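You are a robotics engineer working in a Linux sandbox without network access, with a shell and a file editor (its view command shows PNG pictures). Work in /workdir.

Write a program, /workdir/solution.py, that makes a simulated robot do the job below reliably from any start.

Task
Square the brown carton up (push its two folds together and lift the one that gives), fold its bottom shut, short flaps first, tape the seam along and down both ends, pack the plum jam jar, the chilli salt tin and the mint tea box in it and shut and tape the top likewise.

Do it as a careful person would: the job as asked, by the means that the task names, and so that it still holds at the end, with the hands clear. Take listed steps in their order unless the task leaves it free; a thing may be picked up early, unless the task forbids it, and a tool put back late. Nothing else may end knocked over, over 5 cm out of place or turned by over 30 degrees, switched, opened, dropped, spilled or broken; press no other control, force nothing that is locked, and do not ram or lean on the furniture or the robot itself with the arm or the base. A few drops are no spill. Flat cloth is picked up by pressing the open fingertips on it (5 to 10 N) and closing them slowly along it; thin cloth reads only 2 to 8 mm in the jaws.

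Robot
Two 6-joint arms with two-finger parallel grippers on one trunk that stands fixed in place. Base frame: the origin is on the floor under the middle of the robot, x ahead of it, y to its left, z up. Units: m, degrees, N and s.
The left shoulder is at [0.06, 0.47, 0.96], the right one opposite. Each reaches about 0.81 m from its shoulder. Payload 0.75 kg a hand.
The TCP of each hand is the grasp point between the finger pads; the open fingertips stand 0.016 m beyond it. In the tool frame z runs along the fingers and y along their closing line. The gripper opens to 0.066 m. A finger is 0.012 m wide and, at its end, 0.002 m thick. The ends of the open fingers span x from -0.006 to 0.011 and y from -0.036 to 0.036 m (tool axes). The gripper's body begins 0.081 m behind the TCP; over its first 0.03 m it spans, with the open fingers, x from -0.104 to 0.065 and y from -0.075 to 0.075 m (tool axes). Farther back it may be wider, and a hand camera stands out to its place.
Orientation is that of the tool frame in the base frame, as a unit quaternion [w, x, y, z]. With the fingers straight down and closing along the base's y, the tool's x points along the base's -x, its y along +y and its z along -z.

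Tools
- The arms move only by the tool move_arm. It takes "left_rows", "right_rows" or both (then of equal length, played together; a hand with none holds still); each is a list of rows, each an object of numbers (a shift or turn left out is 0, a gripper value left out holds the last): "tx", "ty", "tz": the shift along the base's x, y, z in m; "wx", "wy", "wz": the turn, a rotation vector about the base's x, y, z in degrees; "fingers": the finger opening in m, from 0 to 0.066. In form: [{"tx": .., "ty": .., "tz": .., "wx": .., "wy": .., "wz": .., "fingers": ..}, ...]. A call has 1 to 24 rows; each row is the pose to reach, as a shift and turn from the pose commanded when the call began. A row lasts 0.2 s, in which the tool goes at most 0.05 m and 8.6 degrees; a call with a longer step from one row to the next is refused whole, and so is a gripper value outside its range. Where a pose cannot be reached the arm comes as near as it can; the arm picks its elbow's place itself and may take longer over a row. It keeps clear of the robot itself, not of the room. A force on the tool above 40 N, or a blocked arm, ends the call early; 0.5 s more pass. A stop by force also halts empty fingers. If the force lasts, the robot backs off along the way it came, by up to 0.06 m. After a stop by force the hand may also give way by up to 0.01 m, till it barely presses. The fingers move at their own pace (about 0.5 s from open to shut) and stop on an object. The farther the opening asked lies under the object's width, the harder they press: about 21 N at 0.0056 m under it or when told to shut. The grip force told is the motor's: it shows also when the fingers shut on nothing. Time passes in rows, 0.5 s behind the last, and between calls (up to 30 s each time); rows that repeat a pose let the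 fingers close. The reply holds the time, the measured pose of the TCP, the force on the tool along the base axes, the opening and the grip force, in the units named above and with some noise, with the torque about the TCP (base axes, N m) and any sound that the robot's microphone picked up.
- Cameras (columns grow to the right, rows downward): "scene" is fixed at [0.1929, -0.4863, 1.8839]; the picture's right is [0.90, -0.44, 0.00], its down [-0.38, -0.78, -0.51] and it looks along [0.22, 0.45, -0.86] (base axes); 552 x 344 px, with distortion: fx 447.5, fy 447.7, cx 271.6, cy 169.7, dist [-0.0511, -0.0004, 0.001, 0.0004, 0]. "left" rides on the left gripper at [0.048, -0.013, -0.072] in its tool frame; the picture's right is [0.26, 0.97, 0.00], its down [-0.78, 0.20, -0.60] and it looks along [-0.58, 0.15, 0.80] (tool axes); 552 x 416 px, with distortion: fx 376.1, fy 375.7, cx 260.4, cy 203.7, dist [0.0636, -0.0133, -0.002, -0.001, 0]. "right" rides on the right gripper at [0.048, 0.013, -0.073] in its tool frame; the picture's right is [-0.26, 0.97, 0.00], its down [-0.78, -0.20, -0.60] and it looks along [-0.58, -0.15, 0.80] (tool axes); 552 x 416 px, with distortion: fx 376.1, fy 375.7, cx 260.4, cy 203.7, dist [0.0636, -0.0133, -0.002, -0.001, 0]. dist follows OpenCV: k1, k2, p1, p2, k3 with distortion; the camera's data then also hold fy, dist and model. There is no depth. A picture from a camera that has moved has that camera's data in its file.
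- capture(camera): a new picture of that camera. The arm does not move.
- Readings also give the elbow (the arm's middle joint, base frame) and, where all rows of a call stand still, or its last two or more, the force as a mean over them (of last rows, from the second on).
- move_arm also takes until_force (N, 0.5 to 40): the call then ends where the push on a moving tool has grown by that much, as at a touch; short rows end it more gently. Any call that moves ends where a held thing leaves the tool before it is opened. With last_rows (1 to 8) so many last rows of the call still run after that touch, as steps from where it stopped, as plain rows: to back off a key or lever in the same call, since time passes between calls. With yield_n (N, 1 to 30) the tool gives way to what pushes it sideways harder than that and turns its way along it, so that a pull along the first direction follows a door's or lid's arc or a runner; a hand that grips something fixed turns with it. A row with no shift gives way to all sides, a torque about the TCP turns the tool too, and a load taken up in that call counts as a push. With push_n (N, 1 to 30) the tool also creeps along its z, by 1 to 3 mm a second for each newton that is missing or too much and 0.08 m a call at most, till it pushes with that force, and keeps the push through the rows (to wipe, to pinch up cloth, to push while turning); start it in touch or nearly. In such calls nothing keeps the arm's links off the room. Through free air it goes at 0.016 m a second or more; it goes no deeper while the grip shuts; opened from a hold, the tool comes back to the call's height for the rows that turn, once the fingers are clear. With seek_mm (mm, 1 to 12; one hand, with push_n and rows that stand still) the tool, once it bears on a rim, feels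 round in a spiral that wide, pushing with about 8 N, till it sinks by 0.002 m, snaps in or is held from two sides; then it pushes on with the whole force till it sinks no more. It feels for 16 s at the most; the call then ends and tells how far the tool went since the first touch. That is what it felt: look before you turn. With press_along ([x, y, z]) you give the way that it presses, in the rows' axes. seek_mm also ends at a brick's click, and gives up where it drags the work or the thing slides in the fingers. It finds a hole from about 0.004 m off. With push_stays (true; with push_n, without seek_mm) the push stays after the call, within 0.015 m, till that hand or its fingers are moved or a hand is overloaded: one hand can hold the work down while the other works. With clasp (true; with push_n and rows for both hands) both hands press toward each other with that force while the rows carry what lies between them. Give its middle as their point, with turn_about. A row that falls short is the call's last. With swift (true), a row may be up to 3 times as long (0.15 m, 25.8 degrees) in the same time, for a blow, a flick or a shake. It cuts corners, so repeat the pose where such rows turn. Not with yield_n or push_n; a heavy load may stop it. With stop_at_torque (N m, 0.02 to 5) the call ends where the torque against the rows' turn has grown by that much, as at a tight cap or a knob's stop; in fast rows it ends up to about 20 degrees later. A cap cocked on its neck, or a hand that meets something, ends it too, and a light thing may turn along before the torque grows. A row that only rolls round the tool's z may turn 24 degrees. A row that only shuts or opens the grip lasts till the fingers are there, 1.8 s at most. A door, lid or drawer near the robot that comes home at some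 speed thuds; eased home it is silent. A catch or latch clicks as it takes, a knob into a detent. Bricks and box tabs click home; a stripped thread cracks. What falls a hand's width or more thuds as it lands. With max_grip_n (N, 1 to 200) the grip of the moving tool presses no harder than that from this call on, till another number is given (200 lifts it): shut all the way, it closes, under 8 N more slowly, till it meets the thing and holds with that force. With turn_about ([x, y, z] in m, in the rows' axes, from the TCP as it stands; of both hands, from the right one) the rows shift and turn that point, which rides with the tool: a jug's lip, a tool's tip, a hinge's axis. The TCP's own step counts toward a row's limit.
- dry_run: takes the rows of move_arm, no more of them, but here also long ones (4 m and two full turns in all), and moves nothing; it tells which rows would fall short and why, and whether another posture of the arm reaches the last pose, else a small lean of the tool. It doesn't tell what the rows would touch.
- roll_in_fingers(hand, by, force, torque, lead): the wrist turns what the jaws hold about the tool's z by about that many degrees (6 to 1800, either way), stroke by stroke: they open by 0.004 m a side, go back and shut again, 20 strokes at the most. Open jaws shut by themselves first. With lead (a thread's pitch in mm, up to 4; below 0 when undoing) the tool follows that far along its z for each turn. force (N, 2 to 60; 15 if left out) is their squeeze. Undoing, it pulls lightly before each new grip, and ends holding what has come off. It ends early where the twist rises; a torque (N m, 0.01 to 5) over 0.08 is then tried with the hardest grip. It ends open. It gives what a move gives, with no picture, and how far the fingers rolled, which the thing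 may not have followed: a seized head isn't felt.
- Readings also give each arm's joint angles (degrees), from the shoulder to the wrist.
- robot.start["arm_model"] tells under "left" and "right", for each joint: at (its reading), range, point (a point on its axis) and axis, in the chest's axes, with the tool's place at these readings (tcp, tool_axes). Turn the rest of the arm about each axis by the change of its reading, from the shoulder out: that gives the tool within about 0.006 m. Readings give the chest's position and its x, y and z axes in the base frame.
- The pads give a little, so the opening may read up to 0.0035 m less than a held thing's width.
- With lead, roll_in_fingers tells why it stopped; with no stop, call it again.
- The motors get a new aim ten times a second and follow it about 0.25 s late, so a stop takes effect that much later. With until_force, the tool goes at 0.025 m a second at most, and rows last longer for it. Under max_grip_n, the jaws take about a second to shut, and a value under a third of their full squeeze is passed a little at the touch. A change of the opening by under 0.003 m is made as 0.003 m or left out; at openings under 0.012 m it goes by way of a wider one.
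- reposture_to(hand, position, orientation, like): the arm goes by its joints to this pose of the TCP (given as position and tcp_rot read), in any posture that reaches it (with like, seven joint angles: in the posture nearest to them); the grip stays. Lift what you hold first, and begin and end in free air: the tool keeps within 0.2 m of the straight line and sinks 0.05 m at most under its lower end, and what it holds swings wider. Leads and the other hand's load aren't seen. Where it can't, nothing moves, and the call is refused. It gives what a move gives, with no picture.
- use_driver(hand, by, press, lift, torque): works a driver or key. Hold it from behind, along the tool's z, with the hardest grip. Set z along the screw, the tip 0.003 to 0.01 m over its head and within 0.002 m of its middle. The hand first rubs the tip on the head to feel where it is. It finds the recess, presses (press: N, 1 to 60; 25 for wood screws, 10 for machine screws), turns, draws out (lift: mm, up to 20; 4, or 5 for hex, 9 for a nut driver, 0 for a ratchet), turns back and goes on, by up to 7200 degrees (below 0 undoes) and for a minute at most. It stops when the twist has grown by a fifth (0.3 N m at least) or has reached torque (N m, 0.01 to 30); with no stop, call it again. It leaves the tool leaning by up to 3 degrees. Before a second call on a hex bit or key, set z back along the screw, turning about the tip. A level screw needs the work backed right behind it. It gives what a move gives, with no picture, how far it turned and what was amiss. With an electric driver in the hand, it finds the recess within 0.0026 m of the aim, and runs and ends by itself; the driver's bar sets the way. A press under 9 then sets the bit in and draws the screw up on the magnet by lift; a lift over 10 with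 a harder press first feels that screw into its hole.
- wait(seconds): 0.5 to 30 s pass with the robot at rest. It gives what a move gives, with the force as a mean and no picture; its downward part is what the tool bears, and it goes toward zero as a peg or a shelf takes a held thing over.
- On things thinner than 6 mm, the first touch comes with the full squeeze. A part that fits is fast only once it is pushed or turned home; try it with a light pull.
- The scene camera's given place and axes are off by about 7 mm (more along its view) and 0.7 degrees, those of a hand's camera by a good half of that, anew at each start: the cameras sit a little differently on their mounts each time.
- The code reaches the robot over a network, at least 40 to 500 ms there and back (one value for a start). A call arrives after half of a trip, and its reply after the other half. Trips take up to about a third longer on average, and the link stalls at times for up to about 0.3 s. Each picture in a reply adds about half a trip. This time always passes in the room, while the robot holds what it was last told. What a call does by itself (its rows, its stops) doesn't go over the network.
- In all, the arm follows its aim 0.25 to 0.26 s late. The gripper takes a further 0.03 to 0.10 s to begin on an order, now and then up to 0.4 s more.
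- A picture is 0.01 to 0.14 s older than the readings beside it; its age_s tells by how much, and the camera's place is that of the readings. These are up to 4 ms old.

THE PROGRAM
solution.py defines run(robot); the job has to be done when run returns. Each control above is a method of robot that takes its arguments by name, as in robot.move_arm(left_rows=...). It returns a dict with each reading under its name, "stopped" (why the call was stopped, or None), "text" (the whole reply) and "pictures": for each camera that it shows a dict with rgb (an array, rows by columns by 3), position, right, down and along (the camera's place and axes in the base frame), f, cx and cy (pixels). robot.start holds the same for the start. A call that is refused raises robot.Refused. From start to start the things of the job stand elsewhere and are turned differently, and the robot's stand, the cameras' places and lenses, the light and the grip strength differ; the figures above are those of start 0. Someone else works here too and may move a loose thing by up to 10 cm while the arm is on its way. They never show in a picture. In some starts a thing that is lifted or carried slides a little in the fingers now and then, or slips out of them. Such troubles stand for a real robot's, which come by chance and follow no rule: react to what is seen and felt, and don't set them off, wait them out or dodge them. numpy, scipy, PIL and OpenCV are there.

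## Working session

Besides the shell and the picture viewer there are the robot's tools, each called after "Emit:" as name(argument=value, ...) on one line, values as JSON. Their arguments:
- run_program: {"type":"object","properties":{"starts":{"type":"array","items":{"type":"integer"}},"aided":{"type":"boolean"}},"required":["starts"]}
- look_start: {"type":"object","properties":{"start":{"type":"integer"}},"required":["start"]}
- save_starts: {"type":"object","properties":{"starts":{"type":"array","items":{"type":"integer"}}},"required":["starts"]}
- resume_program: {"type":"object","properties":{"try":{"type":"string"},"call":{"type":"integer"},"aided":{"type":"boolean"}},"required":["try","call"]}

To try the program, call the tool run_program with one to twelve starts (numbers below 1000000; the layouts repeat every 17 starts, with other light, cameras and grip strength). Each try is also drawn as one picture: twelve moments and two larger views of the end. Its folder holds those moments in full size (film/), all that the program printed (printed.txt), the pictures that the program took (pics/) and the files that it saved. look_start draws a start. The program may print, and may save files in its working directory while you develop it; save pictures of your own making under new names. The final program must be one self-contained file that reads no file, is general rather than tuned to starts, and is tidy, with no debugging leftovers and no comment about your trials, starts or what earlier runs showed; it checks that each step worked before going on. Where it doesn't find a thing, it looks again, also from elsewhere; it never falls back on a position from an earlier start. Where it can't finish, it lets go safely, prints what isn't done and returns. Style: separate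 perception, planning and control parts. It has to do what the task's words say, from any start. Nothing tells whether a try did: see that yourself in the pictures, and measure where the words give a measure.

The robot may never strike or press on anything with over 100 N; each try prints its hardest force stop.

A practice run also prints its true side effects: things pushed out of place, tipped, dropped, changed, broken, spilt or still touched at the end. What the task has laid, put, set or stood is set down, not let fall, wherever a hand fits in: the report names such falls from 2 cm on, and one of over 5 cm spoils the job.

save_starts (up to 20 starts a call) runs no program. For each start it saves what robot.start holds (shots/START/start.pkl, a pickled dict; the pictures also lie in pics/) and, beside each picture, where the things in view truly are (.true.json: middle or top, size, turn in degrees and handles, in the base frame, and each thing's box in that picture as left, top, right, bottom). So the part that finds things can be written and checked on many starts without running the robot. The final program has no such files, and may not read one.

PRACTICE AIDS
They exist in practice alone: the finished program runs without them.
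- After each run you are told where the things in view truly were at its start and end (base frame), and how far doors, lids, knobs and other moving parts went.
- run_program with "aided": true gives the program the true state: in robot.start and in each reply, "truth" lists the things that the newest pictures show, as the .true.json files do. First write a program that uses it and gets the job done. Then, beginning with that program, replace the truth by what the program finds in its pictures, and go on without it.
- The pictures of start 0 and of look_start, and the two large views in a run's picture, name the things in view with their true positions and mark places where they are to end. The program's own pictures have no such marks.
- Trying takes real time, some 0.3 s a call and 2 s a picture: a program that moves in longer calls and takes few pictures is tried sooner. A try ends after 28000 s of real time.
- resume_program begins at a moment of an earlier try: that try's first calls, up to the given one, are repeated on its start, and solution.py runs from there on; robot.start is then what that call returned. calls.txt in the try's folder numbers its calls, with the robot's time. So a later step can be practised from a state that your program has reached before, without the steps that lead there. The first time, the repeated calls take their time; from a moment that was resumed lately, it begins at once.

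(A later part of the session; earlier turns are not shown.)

```bash
cd /workdir; cat src/d_planning.py src/e_control.py
```

```text
# ======================================================================================
# Planning
# ======================================================================================

REACH = 0.598                                   # of the wrist from the shoulder, short of a straight arm
PARKED = vec(-45, -20, 112, 0, 88, -20)         # clear of the scene camera's view of the table
ASIDE = vec(0, -20, 112, 0, 88, 0)              # clear of its view of the carton
BACK_OF_TABLE = Box(vec(0.83, 0.1, 0.95), np.eye(3), vec(0.2, 0.3, 0.25))
WORK = Carton(vec(0.38, 0.015, MIDDLE_HEIGHT["bottom up"]), -43, "bottom up")
GUN_REST = Gun(vec(0.56, 0.39, GUN_HEIGHT), 0)

Load = namedtuple("Load", "weight centre contact parts")        # in tool axes
NO_LOAD = Load(0.0, 0 * Z, TIP * Z, ())


def reachable(hand, pose):
    """The pose, leant towards the shoulder about the fingertips as far as the reach demands."""
    tip = pose.p + TIP * pose.R[:, 2]
    axis = unit(np.cross(pose.R[:, 2], tip - shoulder(hand)))
    for lean in np.arange(0, 25, 0.5):
        leant = at_tip(tip, from_rotvec(axis * lean) @ pose.R, pose.opening)
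        if np.linalg.norm(leant.p - HAND * leant.R[:, 2] - shoulder(hand)) <= REACH:
            return leant
    raise OutOfReach(f"the {hand} arm cannot reach {np.round(pose.p, 3)}")


def sample_motion(start, steps, speed, turn):
    """Rows of (joint angles, opening) for each hand, in straight lines through steps of poses."""
    rows, q = [], dict(start)
    origin = {hand: forward(hand, q[hand]) for hand in q}
    for step in steps:
        count = 1 + int(max(max(np.linalg.norm(pose.p - origin[hand].p) / speed,
                                np.linalg.norm(to_rotvec(pose.R @ origin[hand].R.T)) / turn)
                            for hand, pose in step.items()) - 1e-6)
        for index in range(1, count + 1):
            for hand, pose in step.items():
                q[hand] = nearest_posture(hand, reachable(hand, between(origin[hand], pose, index / count)), q[hand])
                if joint_margin(q[hand]) < 0:
                    raise OutOfReach(f"a joint of the {hand} arm would meet its limit")
            rows.append({hand: (q[hand], pose.opening) for hand, pose in step.items()})
        origin.update(step)
    return rows


def joint_line(hand, start, end):
    """Joint angles from start to end, in steps that the tool can make in a row."""
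    way = [forward(hand, start + (end - start) * share).p for share in np.linspace(0, 1, 9)]
    turn = np.linalg.norm(np.abs(end - start) @ [[1, 0, 0], [0, 1, 0], [0, 1, 0], [0, 0, 1], [0, 1, 0], [0, 0, 1]])
    count = 1 + int(max(np.linalg.norm(np.diff(way, axis=0), axis=1).max() * 8 / 0.042, turn / 8))
    return [start + (end - start) * index / count for index in range(1, count + 1)]


def clearance(parts, boxes, other=None):
    """Least distance of an arm's parts from boxes and from a tree of the other arm's points."""
    points = np.concatenate(parts)
    least = min(box_distance(points, box).min() for box in boxes)
    return least if other is None else min(least, other.query(points, distance_upper_bound=0.06)[0].min() - 0.012)


def find_route(hand, start, end, opening, load, boxes, other):
    """Joint angles that lead an arm from start to end, clear of the boxes and of the other arm."""
    def room(q):
        return clearance(arm_parts(hand, q, opening, load.parts), boxes, other)

    def ways_out(q):
        pose, ways = forward(hand, q, opening), [[q]]
        for shift in (0.05 * Z, 0.11 * Z, 0.18 * Z, -0.07 * pose.R[:, 2]):
            try:
                rows = sample_motion({hand: q}, [{hand: shifted(pose, shift)}], 0.03, 7)
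                ways.append([q] + [row[hand][0] for row in rows])
            except OutOfReach:
                pass
        ways += [way + joint_line(hand, way[-1], way[-1] - vec(lift, 0, 0, 0, 0, 0)[[1, 0, 2, 3, 4, 5]])
                 for way in (ways[0], ways[-1]) for lift in (15, 32)]
        need = min(0.015, room(q) - 0.003)
        return [way for way in ways if all(room(angles) >= need for angles in way[1:])], need

    (outs, need_out), (ins, need_in) = ways_out(start), ways_out(end)
    options = [(out, joint_line(hand, out[-1], back[-1]), back) for out in outs for back in ins]
    options += [(out, joint_line(hand, out[-1], ASIDE) + joint_line(hand, ASIDE, back[-1]), back)
                for out in outs for back in ins]
    for out, middle, back in sorted(options, key=lambda option: sum(map(len, option))):
        needs = np.minimum(0.02, 0.005 + np.minimum(need_out + 0.004 * np.arange(len(middle)) - 0.005,
                                                    need_in + 0.004 * np.arange(len(middle))[::-1] - 0.005))
        if all(room(q) >= need for q, need in zip(middle, needs)):
            return out[1:] + middle + back[-2::-1]
    raise Trouble(f"no free way for the {hand} arm")


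def looking(hand, target, R, distance):
    """Pose whose camera sees a point between the open fingers."""
    side = SIDE[hand]
    return Pose(target - R @ (vec(0.048, -0.013 * side, -0.072) + distance * unit((-0.62, 0.13 * side, 0.78))), R, OPEN)


def calibration_postures(hand, flat, count=7):
    """Postures as unlike each other as can be from which a hand's camera sees the flat carton, in a short round."""
    options = []
    for sway, pitch, roll, distance in product(range(-45, 46, 15), range(-50, 21, 14), range(-120, 121, 30),
                                               (0.27, 0.35)):
        R = rz(heading(flat.centre - shoulder(hand))) @ rx(sway) @ ry(pitch) @ rz(roll) @ DOWN
        pose = looking(hand, flat.point(0, 0.015, 0), R, distance)
        if pose.p[2] - flat.centre[2] < 0.7 * distance - 0.045:
            continue
        if np.linalg.norm(pose.p - HAND * R[:, 2] - shoulder(hand)) < REACH - 0.01:
            q = postures(hand, pose)[0]
            if (abs(q[3]) < 75 and 25 < q[4] < 112 and abs(q[5]) < 100
                    and clearance(arm_parts(hand, q, OPEN), ROOM + [BACK_OF_TABLE]) > 0.04):
                options.append(q)
    if len(options) < count:
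        raise Trouble(f"the {hand} hand cannot get a good view of the carton")
    options = np.array(options)
    scaled = options / vec(25, 25, 35, 45, 30, 70)
    chosen = [np.linalg.norm(scaled - scaled.mean(0), axis=1).argmax()]
    while len(chosen) < count:
        chosen.append(np.linalg.norm(scaled[:, None] - scaled[chosen], axis=2).min(1).argmax())
    return min(permutations(options[chosen]),
               key=lambda order: np.abs(np.diff([ASIDE, *order, ASIDE], axis=0)).max(1).sum())


# ======================================================================================
# Control
# ======================================================================================

FRICTION = vec(0.2, 0.7, 0.4, 0.2, 0.14, 0.33)      # degrees by which each joint trails its aim
STIFFNESS = vec(100, 265, 227, 25, 50, 12)          # N m for a radian


def sag(hand, q):
    """How far the arm's own weight turns each joint, with the opposite sign."""
    _, R, joints, axes = chain(hand, q)
    upper, fore, tool = rz(-SIDE[hand] * q[0]) @ ry(q[1]), unit(joints[3] - joints[2]), R[:, 2]
    levers = np.array([0 * Z, 1.13 * upper[:, 2] + 0.12 * upper[:, 0] + 0.52 * fore + 0.2 * tool,
                       0.53 * fore + 0.1 * tool, 0.64 * tool - 0.06 * R[:, 0], 0.33 * tool - 0.04 * R[:, 0], 0 * Z])
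    return (axes * np.cross(levers, Z)).sum(1)


@dataclass
class Arm:
    """What an arm was last told, and what is known of its errors and its load."""
    hand: str
    goal: np.ndarray                    # true joint angles aimed at
    opening: float
    offsets: np.ndarray                 # true less read joint angles
    way: np.ndarray                     # the way each joint last moved, from -1 to 1
    bias: np.ndarray                    # correction learnt in this posture
    load: Load = NO_LOAD
    sent: Pose = None                   # pose last commanded
    sure: bool = False                  # whether that pose is known exactly

    def command(self, q, way, push=0 * Z):
        """Pose to command so that the soft arm comes to rest at q and pushes with that force."""
        R, weight = forward(self.hand, q).R, self.load.weight * Z
        moment = np.cross(R @ self.load.centre, weight) + np.cross(R @ self.load.contact, push)
        give = np.degrees(jacobian(self.hand, q).T @ np.r_[weight + push, moment] / STIFFNESS)
        return forward(self.hand, q - self.offsets + sag(self.hand, q) + FRICTION * way + self.bias + give)


class Arms:
    """Moves both arms by true poses."""

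    def __init__(self, robot):
        self.robot, self.reply, self.heard = robot, robot.start, ""
        self.arm = {hand: Arm(hand, self.read(hand), OPEN, *np.zeros((3, 6))) for hand in SIDE}
        for arm in self.arm.values():
            arm.sent = arm.command(arm.goal, arm.way)

    def read(self, hand):
        return np.delete(self.reply[hand + "_joint angles"], 2)

    def joints(self, hand):
        return self.read(hand) + self.arm[hand].offsets

    def width(self, hand):
        return self.reply[hand + "_gripper_width"]

    def force(self, hand):
        return vec(*self.reply[hand + "_contact_force"])

    def pose(self, hand):
        return forward(hand, self.joints(hand), self.width(hand))

    def goal(self, hand):
        return forward(hand, self.arm[hand].goal, self.arm[hand].opening)

    def parts(self, hand):
        return arm_parts(hand, self.joints(hand), self.width(hand), self.arm[hand].load.parts)

    def set_offsets(self, hand, offsets):
        arm = self.arm[hand]
        arm.goal, arm.offsets = arm.goal + offsets - arm.offsets, offsets

    def note(self, reply):
        self.reply = reply
        self.heard += "".join(line for line in reply["text"].split("\n") if line.startswith("heard"))

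    def wait(self, seconds):
        self.note(self.robot.wait(seconds=seconds))

    def play(self, rows, push=None, **options):
        """Sends rows of (joint angles, opening), split where a row would be too long."""
        orders = []
        state = {hand: replace(self.arm[hand]) for hand in rows[0]}
        for row in rows:
            before, state = state, {hand: replace(arm) for hand, arm in state.items()}
            for hand, arm in state.items():
                q, arm.opening = row[hand]
                arm.way, arm.goal = np.clip(arm.way + (q - arm.goal) / 0.15, -1, 1), q
                arm.sent = arm.command(q, arm.way, (push or {}).get(hand, 0 * Z))
            count = 1 + int(max(max(np.linalg.norm(arm.sent.p - before[hand].sent.p) / 0.048,
                                    np.linalg.norm(to_rotvec(arm.sent.R @ before[hand].sent.R.T)) / 8.3)
                                for hand, arm in state.items()))
            orders += [{hand: replace(arm, sent=between(before[hand].sent, arm.sent, index / count))
                        for hand, arm in state.items()} for index in range(1, count + 1)]
        for first in range(0, len(orders), 21):
            self.send(orders[first:first + 21], options)

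    def send(self, orders, options):
        keys = ("tx", "ty", "tz", "wx", "wy", "wz", "fingers")
        rows = {}
        for hand in orders[0]:
            origin = self.arm[hand].sent
            rows[hand + "_rows"] = [
                dict(zip(keys, map(float, (*arm.sent.p - origin.p, *to_rotvec(arm.sent.R @ origin.R.T), arm.opening))))
                for arm in (order[hand] for order in orders)]
        self.note(self.robot.move_arm(**rows, **options))
        self.arm.update(orders[-1])
        if self.reply["stopped"] or "out of reach" in self.reply["text"]:
            for hand in orders[0]:
                arm = self.arm[hand]
                arm.goal, arm.sure = self.joints(hand), False
                arm.sent = arm.command(arm.goal, arm.way)
            raise Trouble(f"a move was cut short: {self.reply['stopped'] or 'out of reach'}")

    def follow(self, steps, speed=0.035, turn=7, push=None, **options):
        """Takes the hands through steps of poses, at so many metres and degrees a row."""
        start = {hand: self.arm[hand].goal for hand in steps[0]}
        self.play(sample_motion(start, steps, speed, turn), push, **options)

    def move(self, hand, *poses, push=None, **options):
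        self.follow([{hand: pose} for pose in poses], push=None if push is None else {hand: push}, **options)

    def shift(self, shifts, **options):
        self.follow([{hand: shifted(self.goal(hand), shift) for hand, shift in shifts.items()}], **options)

    def grip(self, hands, opening, **options):
        self.play([{hand: (self.arm[hand].goal, opening) for hand in hands}], **options)

    def settle(self, *hands):
        """Works off what the joints lack of their aim. For free air only."""
        for _ in range(3):
            late = [hand for hand in hands if np.linalg.norm(self.pose(hand).p - self.goal(hand).p) > 0.0015]
            if not late:
                return
            for hand in late:
                arm = self.arm[hand]
                lack = arm.goal - self.joints(hand)
                lack[np.abs(lack) < 0.06] = 0
                arm.way = np.where(lack, np.sign(lack), arm.way)
                arm.bias = np.clip(arm.bias + 0.8 * lack, -0.8, 0.8)
            self.play([{hand: (self.arm[hand].goal, self.arm[hand].opening) for hand in late}])

    def reposture(self, hand, q):
        """Goes to joint angles by an absolute command, after which the commanded pose is known again."""
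        arm = self.arm[hand]
        way = np.sign(q - arm.goal)
        arm.bias = np.zeros(6)
        sent = arm.command(q, way)
        x, y, z, w = map(float, Rotation.from_matrix(sent.R).as_quat())
        self.note(self.robot.reposture_to(hand=hand, position=sent.p.tolist(), orientation=[w, x, y, z],
                                          like=np.insert(q, 2, 0).tolist()))
        self.arm[hand] = replace(arm, goal=q, way=way, sent=sent, sure=not self.reply["stopped"])
        if self.reply["stopped"]:
            raise Trouble(f"a move was cut short: {self.reply['stopped']}")

    def travel(self, targets, boxes):
        """Takes each hand round the boxes to a pose or to joint angles; together where they keep apart."""
        places = {hand: arm.goal for hand, arm in self.arm.items()}
        openings = {hand: getattr(targets.get(hand), "opening", arm.opening) for hand, arm in self.arm.items()}

        def points(hand, q):
            return np.concatenate(arm_parts(hand, q, openings[hand], self.arm[hand].load.parts))

        routes = {}
        for hand, target in targets.items():
            end = postures(hand, reachable(hand, target))[0] if isinstance(target, Pose) else target
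            if joint_margin(end) < 0:
                raise OutOfReach(f"a joint of the {hand} arm would meet its limit")
            other = RIGHT if hand == LEFT else LEFT
            routes[hand] = find_route(hand, places[hand], end, openings[hand], self.arm[hand].load,
                                      ROOM + boxes, cKDTree(points(other, places[other])))
            places[hand], self.arm[hand].bias = end, np.zeros(6)
        rows = [{hand: (route[min(index, len(route) - 1)], openings[hand]) for hand, route in routes.items()}
                for index in range(max(map(len, routes.values())))]
        if len(routes) == 1 or all(cKDTree(points(LEFT, row[LEFT][0])).query(
                points(RIGHT, row[RIGHT][0]), distance_upper_bound=0.025)[0].min() > 0.025 for row in rows):
            self.play(rows)
        else:
            for hand, route in routes.items():
                self.play([{hand: (q, openings[hand])} for q in route])
```

```bash
cd /workdir; cat dev/bot.py
```

```text
import os, sys, time, pickle
np.set_printoptions(precision=4,suppress=True,linewidth=200)
FRIC=V(.2,.7,.4,.2,.14,.33); KP=V(100,265,227,25,50,12)
def sag(h,q):
    p,R,pts,ax=fk(h,q,True); R2=Rz(-SIDE[h]*q[0])@Ry(q[1]); fore=unit(pts[3]-pts[2])
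    lever=np.array([0*p,1.13*R2[:,2]+.12*R2[:,0]+.52*fore+.2*R[:,2],.53*fore+.1*R[:,2],.64*R[:,2]-.06*R[:,0],.33*R[:,2]-.04*R[:,0],0*p])
    return (ax*np.cross(lever,V(0,0,1))).sum(1)
def ik_near(h,p,R,q0):
    best=None
    for flip in (False,True):
        q=ik(h,p,R,flip)
        if q is None: return None
        q[[3,5]]+=360*np.round((q0-q)[[3,5]]/360)
        if best is None or np.abs(q-q0).sum()<np.abs(best-q0).sum(): best=q
    return best
def tip(p,R): return np.asarray(p)-0.016*R[:,2]
class Unreach(Exception): pass
class Bot:
    def __init__(s, robot, dq=None, state=None):
        s.r=robot; s.last=robot.start; s.log=[]; s.truth={}
        s.dq=dq or {h:np.zeros(6) for h in SIDE}; s.cmd={}; s.q={}; s.dir={}; s.bias={}; s.load={h:(0,V(0,0,0)) for h in SIDE}
        for h in SIDE:
            q=q6(s.last,h); s.cmd[h]=fk(h,q+sag(h,q)); s.q[h]=q+s.dq[h]; s.dir[h]=np.zeros(6); s.bias[h]=np.zeros(6)
        if state:
            L=pickle.load(open(f'/workdir/runs/{state}/log.pkl','rb'))
            k=min(range(len(L)),key=lambda i:abs(L[i].get('t',-9)-s.last['t'])); s.__dict__.update(L[k]['state'])
            for r in L[:k+1]:
                for t in r.get('truth') or []: s.truth[t['name']]=t
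        s.keep(robot.start)
    def keep(s,r):
        for t in r.get('truth') or []: s.truth[t['name']]=t
        s.log.append({k:v for k,v in r.items() if k!='pictures'}|{'cmd':dict(s.cmd),'state':{k:dict(getattr(s,k)) for k in ('cmd','q','dir','bias','dq','load')},'pics':{c:{a:b for a,b in p.items() if a!='rgb'} for c,p in r.get('pictures',{}).items()}})
    def save(s): pickle.dump(s.log,open('log.pkl','wb'))
    def qt(s,h): return q6(s.last,h)+s.dq[h]
    def pose(s,h):
        q=q6(s.last,h); p,R=fk(h,q+s.dq[h]); p0,R0=fk(h,q)
        return p-p0+s.last[h+'_position'],R
    def tipp(s,h): p,R=s.pose(h); return p+.016*R[:,2]
    def goal(s,h): return fk(h,s.q[h])
    def force(s,h): return np.array(s.last[h+'_contact_force'])
    def cap(s,c='scene'):
        r=s.r.capture(camera=c); s.keep(r); return r['pictures'][c]
    def aim(s,h,q,d,F=None):
        w,c=s.load[h]; p,R=fk(h,q); f=V(0,0,w); W=np.r_[f,np.cross(R@c,f)]
        if F is not None: W+=np.r_[F,np.cross(R@s.at[h],F)]
        return fk(h,q-s.dq[h]+sag(h,q)+FRIC*d+s.bias[h]+np.degrees(jac(h,q).T@W/KP))
    def path(s, paths, speed=0.035, turn=7, F={}, **kw):
        """paths: hand -> list of (p,R,fingers), all of one length; F: force to exert at the end"""
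        cur={h:s.goal(h) for h in paths}; rows={h:[] for h in paths}; Q=dict(s.q); D=dict(s.dir)
        for k in range(len(next(iter(paths.values())))):
            n=1; S={}
            for h in paths:
                p,R,f=paths[h][k]; p0,R0=cur[h]
                p=p0 if p is None else np.asarray(p,float); R=R0 if R is None else R
                w=logR(R@R0.T); S[h]=(p0,R0,p-p0,w,f); cur[h]=(p,R)
                n=max(n,int(np.ceil(np.linalg.norm(p-p0)/speed)),int(np.ceil(np.linalg.norm(w)/turn)))
            for h,(p0,R0,d,w,f) in S.items():
                for i in range(1,n+1):
                    q=ik_near(h,p0+d*i/n,rv(w*i/n)@R0,Q[h])
                    if q is None or (q-s.dq[h]<QLO).any() or (q-s.dq[h]>QHI).any(): raise Unreach(f'{h} {p0+d*i/n} {q}')
                    D[h]=np.clip(D[h]+(q-Q[h])/.15,-1,1); Q[h]=q
                    rows[h].append((*s.aim(h,q,D[h],F.get(h)),f,q,D[h]))
        if type(s.r).__name__=='Mock': check(s,rows)
        return s.play(rows,**kw)
    def play(s,rows,**kw):
        out={h:[] for h in rows}; prev={h:s.cmd[h] for h in rows}
        for k in range(len(next(iter(rows.values())))):
            n=max(int(np.ceil(max(np.linalg.norm(rows[h][k][0]-prev[h][0])/.048,np.linalg.norm(logR(rows[h][k][1]@prev[h][1].T))/8.3,.1))) for h in rows)
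            for h in rows:
                p,R,*rest=rows[h][k]; p0,R0=prev[h]; w=logR(R@R0.T)
                out[h]+=[(p0+(p-p0)*i/n,rv(w*i/n)@R0,*rest) for i in range(1,n+1)]; prev[h]=(p,R)
        rows=out; N=len(next(iter(rows.values()))); i=0
        while i<N:
            j=min(N,i+24)
            for h in rows:
                while any(np.linalg.norm(logR(r[1]@s.cmd[h][1].T))>170 for r in rows[h][i:j]): j-=1
            a={}
            for h in rows:
                p0,R0=s.cmd[h]; a[h+'_rows']=[]
                for p,R,f,*_ in rows[h][i:j]:
                    row=dict(zip(['tx','ty','tz','wx','wy','wz'],map(float,np.r_[p-p0,logR(R@R0.T)])))
                    if f is not None: row['fingers']=float(f)
                    a[h+'_rows'].append(row)
            s.last=s.r.move_arm(**a,**kw)
            for h in rows: r=rows[h][j-1]; s.cmd[h]=r[:2]; s.q[h]=r[3]; s.dir[h]=r[4]
            odd=[l[:170] for l in s.last['text'].split('\n') if not l.startswith(('left_','right_','chest','t:','left joints','right joints','stops so'))]
            if odd: print('   !',s.last['t'],odd)
            if 'out of reach' in s.last['text']: s.keep(s.last); raise Unreach('arm')
            if s.last['stopped']:
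                for h in rows: s.cmd[h]=(V(*s.last[h+'_position']),quat2R(s.last[h+'_tcp_rot'])); s.q[h]=s.qt(h)
            s.keep(s.last)
            if s.last['stopped'] and not kw.get('until_force'): raise RuntimeError('stopped')
            if s.last['stopped']: break
            i=j
        return s.last
    def settle(s,*hands,tol=.0015,n=3):
        for _ in range(n):
            rows={}
            for h in hands:
                if np.linalg.norm(s.pose(h)[0]-s.goal(h)[0])<tol: continue
                e=s.q[h]-s.qt(h); big=np.abs(e)>.06; back=big&(e*s.dir[h]<0)
                s.dir[h]=np.where(big,np.sign(e),s.dir[h]); s.bias[h]=s.bias[h]+np.where(big,e,0)*.8
                rows[h]=[(*s.aim(h,s.q[h],s.dir[h]),None,s.q[h],s.dir[h])]
            if not rows: break
            s.play(rows)
    def go(s,h,p=None,R=None,f=None,**kw): return s.path({h:[(p,R,f)]},**kw)
    def by(s,h,d,f=None,**kw): return s.go(h,s.goal(h)[0]+d,None,f,**kw)
    def go2(s,l,r,**kw): return s.path({'left':[l],'right':[r]},**kw)
    def wait(s,t): s.last=s.r.wait(seconds=t); s.keep(s.last); return s.last
    def place(s,h,p,R,flip=False,q=None):
        q=ik(h,p,R,flip) if q is None else q
        s.bias[h]=np.zeros(6); d=np.sign(q-s.q[h]); p,R=s.aim(h,q,d); x,y,z,w=Rot.from_matrix(R).as_quat()
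        s.last=s.r.reposture_to(hand=h,position=[float(a) for a in p],orientation=[float(w),float(x),float(y),float(z)],like=[float(a) for a in np.insert(q,2,0)])
        s.cmd[h]=(p,R); s.q[h]=q; s.dir[h]=d; s.keep(s.last); return s.last
    def show(s,tag,*hands,c=None):
        o=f"{tag} t={s.last['t']:.0f}"
        for h in hands:
            o+=f" | {h[0]} tip{np.round(s.tipp(h),3)} e{np.round((s.pose(h)[0]-s.goal(h)[0])*1e3).astype(int)} F{np.round(s.force(h)).astype(int)}"
        print(o,'' if c is None else s.carton(c))
    def carton(s,flaps=False):
        T={t['name']:t for t in s.log[-1].get('truth') or []}
        c=T.get('brown carton',{})
        w=[t['now'] if 'back' not in n else round(180-t['now'],1) for n,t in T.items() if n.endswith('wall')]
        o=f"C{c.get('centre')} yaw {c.get('yaw')} tilt {c.get('tilt')} wall {w[:1]}"
        if flaps: o+=' '+' '.join(''.join(w[0] for w in n.split()[2:4])+':%.0f'%t['now'] for n,t in sorted(T.items()) if 'flap' in n)
        return o
DQ9={'left':V(0.43,0.39,-0.44,-2.41,0.92,-4.7),'right':V(0.69,-0.02,-0.01,-2.63,1.1,0.12)}
def guarded(f):
    def run(robot):
        S={}
        try: f(robot,S)
        except Exception:
            import traceback; T=traceback.format_exc().split('\n'); print([l.strip()[-30:] for l in T if 'File' in l],T[-2])
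        if 'b' in S: S['b'].save()
    return run
Z=V(0,0,1); L,R='left','right'
def gunR(s,lam):
    c,n=np.cos(np.radians(lam)),np.sin(np.radians(lam)); x=-Z*c-s*n; y=-s*c+Z*n
    return np.column_stack([x,y,np.cross(x,y)])
def view(h,target,direction,dist,up=Z):
    """tool pose whose camera looks at target along direction, between the open fingers"""
    a=unit(V(-.62,.13*SIDE[h],.78)); c=V(.048,-.013*SIDE[h],-.072)
    R=frame(direction,x=up)@frame(a,x=V(1,0,0)).T
    return np.asarray(target)-dist*unit(direction)-R@c,R
def news(b):
    print('   ',[ (n,{k:v for k,v in t.items() if k not in('name','box')}) for n,t in {t['name']:t for t in b.log[-1].get('truth') or []}.items() if 'tape' in n])
INP=V(-.1985,.033,-.005); INR=Ry(-51)@DOWN@Rz(180)
def GT(o,G): return (o+G@INP,G@INR,0.)
def gunpath(b,pts,s,n=1,**kw):
    return b.path({L:[GT(o,gunR(s,l)) for o,l in pts]},**kw)
def claspR(h,phi,beta=52):
    s=SIDE[h]; u=Ry(phi)@Z; b=np.radians(beta); return frame(-(np.sin(b)*u+np.cos(b)*V(0,s,0)),x=u)
def clasp(c,phi,gap,A=np.eye(3),sh=0,f=.066):
    """both tools on the short walls of a carton whose middle is c"""
    o={}
    for h in SIDE:
        Rr=A@claspR(h,phi); o[h]=(tip(c+A@V(0,SIDE[h]*(.109+gap),0),Rr),Rr,f)
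    return o
def run2(b,seq,**kw): return b.path({h:[o[h] for o in seq] for h in SIDE},**kw)
def pinch(c,T,f,A=np.eye(3),back=0,up=0,phi={'left':-62,'right':-62}):
    o={}
    for h in SIDE:
        Rr=A@Ry(T+phi[h])@DOWN; o[h]=(c+A@Ry(T)@V(-.1095,SIDE[h]*.107,0)-back*Rr[:,2]+up*Z,Rr,f)
    return o
def boxpts(x0,x1,y0,y1,z0,z1,d=9):
    g=np.stack(np.meshgrid(*[np.linspace(a,b,max(2,int(abs(b-a)/d)+2)) for a,b in((x0,x1),(y0,y1),(z0,z1))],indexing='ij'),-1).reshape(-1,3)
    return g[(np.isin(g[:,0],(x0,x1)).astype(int)+np.isin(g[:,1],(y0,y1))+np.isin(g[:,2],(z0,z1)))>=2]
FING=np.array([[x,y,z] for z in np.arange(16,-79,-6.) for x in np.linspace(np.interp(-z,[-16,50],[-3,-28]),np.interp(-z,[-16,35,45],[6,18,28]),4) for y in (np.interp(-z,[-16,50],[0,5]),np.interp(-z,[-16,28,45],[2,22,26]))])
PARTS={'rail':boxpts(-20,20,-78,78,-100,-78),'cam':boxpts(45,66,-21,21,-94,-72),'bump':boxpts(-120,-65,-25,25,-143,-98),'mount':boxpts(-65,45,-20,20,-110,-90),'wrist':boxpts(-30,30,-32,32,-215,-100)}
def handpts(h,p,R,f,q=None):
    o={k:v+(V(0,-13*SIDE[h],0) if k=='cam' else 0) for k,v in PARTS.items()}
    F=FING+V(0,f*500,0); F=np.r_[F,F*V(1,-1,1)]; o['finger']=F[F[:,2]<-6]; o['tip']=F[F[:,2]>=-6]
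    o={k:p+v@R.T/1e3 for k,v in o.items()}
    if q is not None:
        pts=fk(h,q,True)[2]; a=frame(pts[3]-pts[2],x=V(0,0,1.)+V(1e-3,0,0)); o['fore']=pts[2]+boxpts(-30,30,-30,30,0,300,25)@a.T/1e3
    return o
def boxdist(P,B):
    c,A,hs=B[:3]; d=np.abs((P-c)@A)-hs
    return np.linalg.norm(np.maximum(d,0),axis=1)+np.minimum(d.max(1),0)
def panels(c,T,th=90,fl={}):
    """boxes of a carton: middle c, axes T (tube axis, left, front to back)"""
    o=[]; s=Rx(-th+180)@V(0,1,0)*V(1,1,1); s=V(0,-np.cos(np.radians(th)),np.sin(np.radians(th))); X=V(1,0,0); Y=V(0,1,0); ns=np.cross(s,X)*-1
    ns=V(0,s[2],-s[1])
    for n,m,t,out,w,hh in(('f',-.075*s,Y,-Z,.105,.0485),('b',.075*s,Y,Z,.105,.0485),('l',.105*Y,s,ns,.075,.0445),('r',-.105*Y,s,-ns,.075,.0445)):
        o.append((c+T@m,T@np.column_stack([X,t,out]),V(hh,w,.002),n))
        for e,sg in(('b',-1),('t',1)):
            a=np.radians(fl.get(n+e,0)); d=sg*X*np.cos(a)-out*np.sin(a)
            o.append((c+T@(m+sg*hh*X+.0375*d),T@np.column_stack([d,t,np.cross(d,t)]),V(.0375,w-.003,.002),n+e))
    return o
I3=np.eye(3)
ROOM=[(V(.6,0,.69),I3,V(.6,1,.05),'table'),(V(0,0,.733),I3,V(.18,.6,.1),'platform')]
def things(b):
    o=[]
    for n,t in b.truth.items():
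        if n.endswith(('jar','tin','box')): o.append((V(*t['centre']),Rz(t['yaw']),V(.027,.027,.033),n[-3:]))
        if n.endswith('gun'):
            G=Rz(t['yaw']); g=V(*t['centre'])+G@V(.1415,-.0505,0)
            o+=[(g+G@V(-.1075,.0605,0),G,V(.052,.052,.03),'roll'),(g+G@V(-.23,.0335,0),G,V(.065,.012,.018),'handle'),(g+G@V(-.03,.01,0),G,V(.045,.025,.03),'nose')]
    return o
def check(s,rows):
    worst={}
    for k in range(len(next(iter(rows.values())))):
        H={}
        for h in SIDE:
            q=rows[h][k][3] if h in rows else s.q[h]
            if h in rows and rows[h][k][2] is not None: s.f[h]=rows[h][k][2]
            H[h]=handpts(h,*fk(h,q),s.f[h],q)
            if s.load[h][0]>3.5 and h=='left': p,Rr=fk(h,q); G=Rr@INR.T; H[h]['gun']=gunpts(p-G@INP,G)
        for h in rows:
            for n,P in H[h].items():
                if n=='tip' and not s.tips: continue
                for B in ROOM+s.obst:
                    d=boxdist(P,B).min()
                    if d<worst.get((h[0],n,B[3]),.004): worst[h[0],n,B[3]]=d
        a,c=(np.concatenate(list(H[h].values())) for h in SIDE); d=cKDTree(a).query(c,distance_upper_bound=.03)[0].min()
        if d<worst.get(('l','r','hands'),.015): worst['l','r','hands']=d
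    if worst: print('MOCK: t=%.0f line %d close'%(s.last['t'],[f.lineno for f in traceback.extract_stack() if f.name=='run' and 'solution' in f.filename][-1]),' '.join('%s-%s-%s:%.0f'%(*k,v*1e3) for k,v in worst.items()))
from scipy.spatial import cKDTree
import traceback
Bot.at={'left':V(0,0,0),'right':V(0,0,0)}; Bot.obst=[]; Bot.tips=False; Bot.f={'left':0,'right':0}
def cpose(b):
    T={n[13:]:t for n,t in {t['name']:t for t in b.log[-1]['truth']}.items() if n.startswith('brown carton ')}
    return {k:t.get('centre') for k,t in T.items()}
def fpt(hinge,out,a,r,off=.004):
    a=np.radians(a); return hinge+r*(Z*np.cos(a)-out*np.sin(a))+off*(out*np.cos(a)+Z*np.sin(a))
def flaps(b,e='bottom'):
    T={t['name']:t for t in b.log[-1].get('truth') or []}
    return ' '.join(n.split()[2][0]+':%.0f'%t['now'] for n,t in sorted(T.items()) if e+' flap' in n)
def pickgun(b,flip=None):
    g=b.truth['red tape gun']; A=Rz(g['yaw']); hp=V(*g['handles'][0]); Rr=A@Ry(-25)@DOWN@Rz(180); p=hp+A@V(.04,0,0); p[2]=.7665
    if flip is not None: b.place(L,p-.06*Rr[:,2]+.2*Z,Rr,flip)
    b.go(L,p+.14*Z,Rr,.045); b.go(L,p+.045*Z,Rr,.045); b.settle(L)
    b.go(L,p,Rr,.045,speed=.012); b.settle(L); b.go(L,None,None,0.); b.wait(.5)
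    b.load[L]=(4,V(.05,0,.06)); b.by(L,V(0,0,.08),speed=.008); b.by(L,V(0,0,.16),speed=.02)
def gunpts(o,G):
    P=np.r_[boxpts(-295,-170,22,45,-17,17),[[-107.5+52*np.cos(a),60.5+52*np.sin(a),z] for a in np.arange(0,6.3,.2) for z in(-25,0,25)],[[x,y,-28] for x,y in np.r_[np.linspace((-185,20),(0,-10),15),np.linspace((-185,75),(-60,75),10),np.linspace((-60,75),(0,10),8)]]]
    return o+P@G.T/1e3
def jgo(b,h,p,R,f=None,lift=0,**kw):
    q0=b.q[h]; q1=min((ik(h,p,R,fl) for fl in (0,1)),key=lambda q:abs(q[4]-q0[4])+1e3*(q[4]*q0[4]<0)); n=int(np.abs(q1-q0).max()/5)+1
    P=[fk(h,q0+(q1-q0)*i/n) for i in range(1,n+1)]
    return b.path({h:[(p+lift*np.sin(np.pi*(i+1)/n)*Z,R,f) for i,(p,R) in enumerate(P)]},**kw)
def gunstate(b,c,A):
    g=b.truth['red tape gun']; C=A.T@(V(*g['centre'])-c)*1e3; H=A.T@(V(*g['handles'][0])-c)*1e3; d=H-C
    lam=np.degrees(np.arctan2(d[1],d[2]))-10.3; G=gunR(V(0,1,0),lam); o=C+G@V(141.5,-50.5,0)
    return f"roller {o[1:].round()} n {C[0]:.0f}/{H[0]:.0f} lean {lam:.0f} F {(A.T@b.force(L)).round()} w {b.last['left_gripper_width']*1e3:.1f}"
def inhand(b):
    global INP,INR
    b.cap(); g=b.truth['red tape gun']; p,Rr=b.pose(L); y=-Rr[:,1]; d=V(*g['centre'])-V(*g['handles'][0]); x=unit(d-y*(d@y)); G=np.column_stack([x,y,np.cross(x,y)])
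    o=V(*g['centre'])+G@V(.1415,-.0505,0)
    if type(b.r).__name__=='Mock': return
    INP=G.T@(p-o); INR=G.T@Rr; print('inhand',INP,'rel %.1f'%np.degrees(np.arcsin(INR[0,2])),'yaw %.1f'%np.degrees(np.arcsin(unit(d)@y)-.179))
def rollerread(b,c,A):
    p,Rr=b.pose(L); G=Rr@INR.T; return (A.T@(p-G@INP-c)*1e3).round()
def putgun(b,centre,yaw):
    A=Rz(yaw); o=V(*centre)+A@V(.1415,-.0505,0); Rr=A@Ry(-25)@DOWN@Rz(180); p=o+A@V(-.1985,.033,0); p[2]=.7665
    jgo(b,L,p+V(.02,0,.28),Rr); b.go(L,p+A@V(.02,0,.11),Rr); b.settle(L)
    b.go(L,p+A@V(.008,0,.05),Rr,speed=.008); b.load[L]=(2,V(0,0,0)); b.go(L,p,Rr,speed=.006); b.load[L]=(0,V(0,0,0)); b.go(L,p,Rr); b.settle(L)
    b.cap(); print('gun',b.truth['red tape gun'])
    b.go(L,None,None,.045); b.by(L,V(0,0,.05),speed=.012); b.by(L,V(0,0,.1)); b.cap(); print('gun',b.truth['red tape gun'])
def clasp(c,T,gap,A=np.eye(3),g=None,f=.066):
    o={}
    for h in SIDE:
        be,ph,ro=g[h]; Rr=A@claspR(h,ph+T,be)@Rz(ro); o[h]=(tip(c+A@V(0,SIDE[h]*(.109+gap),0),Rr),Rr,f)
    return o
def jgo2(b,o,bulge={},**kw):
    Q={h:min((ik(h,*o[h][:2],fl) for fl in (0,1)),key=lambda q:q[4]*b.q[h][4]<0) for h in o}; n=int(max(np.abs(Q[h]-b.q[h]).max() for h in o)/6)+1
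    return b.path({h:[(p+np.sin(np.pi*i/n)*bulge.get(h,0*Z),R,o[h][2]) for i in range(1,n+1) for p,R in [fk(h,b.q[h]+(Q[h]-b.q[h])*i/n)]] for h in o},turn=8,**kw)
def over(c,A,T,be,gap,pv=(50,-20,180)):
    u=Ry(-T)@Z; b=np.radians(be); RL=A@frame(-(np.cos(b)*V(0,1,0)+np.sin(b)*u),y=-Ry(-T)@V(1,0,0)); RR=A@claspR(R,pv[1],pv[0])@Rz(pv[2])
    return {L:(tip(c+A@V(0,.109+gap+.004*abs(np.sin(b)),0),RL),RL,.066),R:(tip(c-A@V(0,.111+gap,0),RR),RR,0.)}
def nostop(b):
    if b.last['stopped']: raise RuntimeError('stopped')
def flipseq(c0,pv,y0=-45,y1=-25,ce=V(.375,.02,0),ye=-45,cm=V(.37,.01,0)):
    A,B,E=Rz(y0),Rz(y1),Rz(ye); a=V(c0[0],c0[1],0)
    S=[(a+.97*Z,A,0,30,.035),(a+.85*Z,A,0,30,.016),(a+.85*Z,A,0,30,.001),((a+cm)/2+.85*Z,Rz((y0+y1)/2),0,24,.001),(cm+.85*Z,B,0,10,.001),(cm+.875*Z,B,0,8,.001)]
    S+=[(cm+z*Z,B,T,be,.001) for T,be,z in ((20,5,.895),(45,0,.9),(90,0,.9),(135,0,.89),(160,-3,.875),(180,-6,.845),(180,-11,.8075))]
    S+=[(cm+.8075*Z,B,180,-30,.001),((cm+ce)/2+.8075*Z,Rz((y1+ye)/2),180,-35,.001),(ce+.8075*Z,E,180,-35,.001),(ce+.81*Z,E,180,-35,.014),(ce+.87*Z,E,180,-35,.025),(ce+.94*Z,E,180,-35,.035)]
    return [(over(*s,pv),s) for s in S]
def flipseq(c0,pv,y0=-45,y1=-35,ce=V(.375,.04,0),ye=-40,cm=V(.37,.03,0),pe=None):
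    A,B,E=Rz(y0),Rz(y1),Rz(ye); a=V(c0[0],c0[1],0); pe=pe or pv
    S=[(a+.97*Z,A,0,25,.03,pv),(a+.85*Z,A,0,14,.014,pv),(a+.85*Z,A,0,12,.001,pv),(a+.875*Z,A,0,10,.001,pv)]
    S+=[(cm+z*Z,B,T,be,.001,pv) for T,be,z in ((20,5,.895),(45,0,.9),(70,0,.9),(90,0,.9),(112,0,.895),(135,0,.89),(160,-3,.88),(180,-6,.85))]
    S+=[(ce+.825*Z,E,180,-10,.001,pe),(ce+.806*Z,E,180,-12,.001,pe),(ce+.808*Z,E,180,-20,.012,pe),(ce+.87*Z,E,180,-25,.025,pe),(ce+.94*Z,E,180,-30,.035,pe)]
    return [(over(*s),s) for s in S]
def splay(b,c,A):
    def sp(a,r=.06,up=0):
        o={}
        for h in SIDE:
            s=SIDE[h]; out=A@V(-s,0,0); Rr=A@(Ry(-18)@Rx(-5) if h==L else Rx(20)@Ry(8))@DOWN
            o[h]=(tip(fpt(c+out*.077+A@V(0,0,.0485+up),out,a,r,-.007),Rr),Rr,0)
        return o
    def ss(a,r=.055,up=0):
        o={}
        for h in SIDE:
            s=SIDE[h]; out=A@V(0,s,0); Rr=A@Ry(-10 if h==L else 0)@DOWN
            o[h]=(tip(fpt(c+out*.107+A@V(0,0,.0445+up),out,a,r,-.004),Rr),Rr,0)
        return o
    for h,v in ss(18,up=.07).items(): b.place(h,*v[:2])
    run2(b,[ss(18,up=.07),ss(18)]); b.settle(L,R); b.obst=[]
    run2(b,[ss(a) for a in np.linspace(0,-65,5)],speed=.01); b.cap(); print(flaps(b,'top'),b.carton())
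    run2(b,[ss(a) for a in np.linspace(-40,0,4)],speed=.015); run2(b,[ss(0,up=.05)])
    run2(b,[sp(15,up=.05),sp(15)]); b.settle(L,R)
    run2(b,[sp(a) for a in np.linspace(0,-65,5)],speed=.01); b.cap(); print(flaps(b,'top'),b.carton())
    run2(b,[sp(a) for a in np.linspace(-40,0,4)],speed=.015); run2(b,[sp(0,up=.06)]); b.cap(); print(flaps(b,'top'),b.carton())
def cnow(b,c,A):
    b.cap(); T={k:V(*v) for k,v in cpose(b).items() if v}
    if type(b.r).__name__=='Mock' or not all(k+' wall' in T for k in ('left','right')): return c,A
    d=T['left wall']-T['right wall']; return (T['left wall']+T['right wall'])/2,Rz(np.degrees(np.arctan2(-d[0],d[1])))
def pack(b,c,A,name,l,t,grip):
    it=b.truth[name]; top=it['foot_top_z'][1]; az=(it['yaw']+45)%90-45; p=V(*it['centre'][:2],top-.010); hold=p[2]-.744
    Rr=Rz(az)@Ry(-t)@DOWN; ob=b.obst; b.obst=ob+[x for x in things(b) if x[3]!=name[-3:]]
    b.go(R,V(*p[:2],.97),Rz(az)@Ry(-max(t,15))@DOWN,.066); b.go(R,p+.045*Z,Rr); b.settle(R); b.go(R,p,Rr,speed=.012); b.go(R,None,None,0.,max_grip_n=grip)
    f0=b.force(R); b.load[R]=(1,V(0,0,0)); b.go(R,p+.05*Z,Rr,speed=.012); print(name,'w %.4f g %.1f'%(b.last['right_gripper_width'],b.last['right_grip_force']),b.force(R))
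    Q=lambda t:A@Rz(90)@Ry(-t)@DOWN; W=lambda l,z:V(*(c+A@V(0,l,0))[:2],z); z0=(.748 if abs(l)>.03 else .7445)+hold
    b.go(R,V(*p[:2],.94+hold),Rz(az)@Ry(-max(t,15))@DOWN); b.go(R,W(-.15,.935+hold),Q(max(t,15))); b.go(R,W(min(l,-.03),.93+hold),Q(max(t,10)))
    b.go(R,W(l,z0+.08),Q(t),speed=.02); b.settle(R); b.go(R,W(l,z0+.015),Q(t),speed=.012); b.settle(R); b.load[R]=(0,V(0,0,0)); b.go(R,W(l,z0),Q(t),speed=.005); b.show('  down',R)
    b.go(R,None,None,.066); b.go(R,W(l,z0+.085),Q(t),speed=.015); b.go(R,W(min(l,-.03),.95),Q(max(t,15))); b.go(R,W(-.15,.98),Q(20)); b.obst=ob; b.cap(); it=b.truth[name]; print('  ',(A.T@(V(*it['centre'])-c)*1e3).round(),it['foot_top_z'],it['tilt'],b.carton())
def closeU(b,c,A,a0,end,lean=0):
    W=lambda *a:c+A@V(*a); s=A[:,1]; n=A[:,0]; N=.022
    def tell(t): b.cap(); print(t,flaps(b,end),b.carton()[:36],[(A.T@b.force(h)).round() for h in SIDE],[(A.T@(b.tipp(h)-c)*1e3).round() for h in SIDE])
    RR=A@Rx(lean)@DOWN; RL=A@Rx(-42)@Rz(-90)@DOWN
    def sf(a,rl,rr,off=.002,up=0):
        return {L:(tip(fpt(W(N,.107,.0445+up),s,a,rl,off+.003),RL),RL,0),R:(fpt(W(N,-.107,.0445+up),-s,a,rr,off)-RR@V(0,-.033,.016),RR,.066)}
    o=sf(a0,.055,.055,.016,.04)
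    for h in SIDE: b.place(h,*o[h][:2])
    run2(b,[o,sf(a0,.055,.055,.014)]); b.settle(L,R); b.obst=[p for p in b.obst if p[3] not in('lb','rb')]
    run2(b,[sf(a,np.interp(a,[30,90],[.055,.04]),np.interp(a,[30,80],[.055,.066])) for a in np.linspace(a0,80,8)],speed=.012); tell('80')
    hold=(tip(W(N,0,.037),RR),RR,.066)
    run2(b,[{L:sf(103,.04,.07)[L],R:hold}],speed=.005); b.settle(R); b.wait(2); tell('over')
    b.obst=[]; b.by(L,.03*s+.03*Z); b.by(L,.04*s+.07*Z); tell('left off')
    def lf(h,a,r=.05,off=.005,t=38,up=0,l=-30):
        out=-SIDE[h]*n; Rr=A@Rx(l)@Ry(-SIDE[h]*t)@DOWN
        return (tip(fpt(c+out*.077+V(0,0,.0485+up),out,a,r,off),Rr),Rr,0)
    b.go(L,W(-.13,.13,.16),A@Rx(-38)@Ry(-20)@Rz(-45)@DOWN); b.go(L,*lf(L,a0,.055,.025,up=.03)); b.go(L,*lf(L,a0,.055,.012)); b.settle(L)
    b.path({L:[lf(L,a,np.interp(a,[20,60],[.055,.045])) for a in np.linspace(a0,30,4)]},speed=.012); tell('long30')
    b.path({L:[lf(L,a,.045) for a in np.linspace(30,75,4)[1:]]},speed=.012); tell('long75')
    RU=A@Rx(lean+6)@DOWN; b.go(R,tip(W(N,0,.075),RU),RU,speed=.012); b.go(R,tip(W(N+.01,-.01,.145),A@Rx(24)@DOWN),A@Rx(24)@DOWN,0.)
    b.path({L:[lf(L,a,.05) for a in (82,90)]},speed=.012,F={L:-3*Z}); tell('right off')
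    b.go(R,*lf(R,a0,.06,.028,30,.04,18)); b.go(R,*lf(R,a0,.06,.014,30,0,18)); b.settle(R)
    b.path({R:[lf(R,a,.06,t=35,l=12) for a in np.linspace(a0,90,8)]},speed=.012,F={R:-3*Z}); b.wait(8); tell('both')
    run2(b,[{L:lf(L,a,.05),R:lf(R,a,.06,t=35,l=12)} for a in (70,50,30)],speed=.012); tell('released')
def closeU(b,c,A,a0,end,lean=10):
    W=lambda *a:c+A@V(*a); s=A[:,1]; n=A[:,0]; N=.026
    def tell(t): b.cap(); print(t,flaps(b,end),b.carton()[:36],[(A.T@b.force(h)).round() for h in SIDE],[(A.T@(b.tipp(h)-c)*1e3).round() for h in SIDE])
    RR=A@Rx(lean)@Ry(3)@DOWN; RL=A@Rx(-42)@Rz(-90)@DOWN
    def sf(a,r=.052,off=.002,up=0,N=.012):
        return {L:(tip(fpt(W(N,.107,.0445+up),s,a,r,off+.002),RL),RL,0),R:(fpt(W(N,-.107,.0445+up),-s,a,r,off)-RR@V(0,-.033,.016),RR,.066)}
    o=sf(a0,.052,.024,.045)
    for h in SIDE: b.place(h,*o[h][:2])
    run2(b,[o,sf(a0,.052,.022,.03)]); b.settle(L,R); run2(b,[sf(a0,.052,.02)]); b.settle(L,R); b.obst=[p for p in b.obst if p[3] not in('lb','rb')]
    run2(b,[sf(a) for a in np.linspace(a0,104,10)],speed=.012,F={L:-2*Z,R:-2*Z}); b.wait(2); tell('down')
    far=lambda l,z:(W(N,l,.0445+z)-RR@V(0,.033,.016),RR,.066)
    run2(b,[{L:sf(104,.04,N=-.005)[L],R:far(.046,-.004)}],speed=.008,F={L:-5*Z,R:-3*Z})
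    b.go(R,*far(.046,-.014),speed=.005,F={R:-9*Z}); tell('U')
    b.by(L,.03*s+.03*Z); b.by(L,.04*s+.07*Z); tell('left off')
    def lf(h,a,r=.06,off=.005,t=38,up=0,l=-14,at=0):
        out=-SIDE[h]*n; Rr=A@Rx(l)@Ry(-SIDE[h]*t)@DOWN
        return (tip(fpt(c+out*.077+at*s+V(0,0,.0485+up),out,a,r,off),Rr),Rr,0)
    b.go(L,W(-.13,.13,.17),A@Rx(-32)@Ry(-20)@Rz(-45)@DOWN); b.go(L,*lf(L,a0,.06,.028,33,up=.03,at=.02)); b.go(L,*lf(L,a0,.06,.014,33,at=.02)); b.settle(L); b.obst=[p for p in b.obst if p[3]!='fb']
    b.path({L:[lf(L,a,t=33,at=.02) for a in np.linspace(a0,30,5)]},speed=.012); tell('long30')
    b.path({L:[lf(L,a,np.interp(a,[30,60],[.055,.04]),t=36,at=.025) for a in np.linspace(30,75,4)[1:]]},speed=.012,F={L:-3*Z}); tell('long75')
    b.by(R,.04*Z+.012*n-.004*s,speed=.012); b.by(R,.075*Z+.04*n-.04*s,0.); b.path({L:[lf(L,a,.055,t=33,at=.01) for a in (80,90)]},speed=.012,F={L:-7*Z}); tell('right off')
    b.go(R,*lf(R,a0,.06,.03,30,.05,12)); b.go(R,*lf(R,a0,.06,.014,30,0,12)); b.settle(R); b.obst=[]
    b.path({R:[lf(R,a,.06,t=35,l=12) for a in np.linspace(a0,90,9)]},speed=.012,F={R:-4*Z}); b.wait(8); tell('both')
    run2(b,[{L:lf(L,a,.055,t=33,at=.01),R:lf(R,a,.06,t=35,l=12)} for a in (70,50,30)],speed=.012); tell('released')
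```

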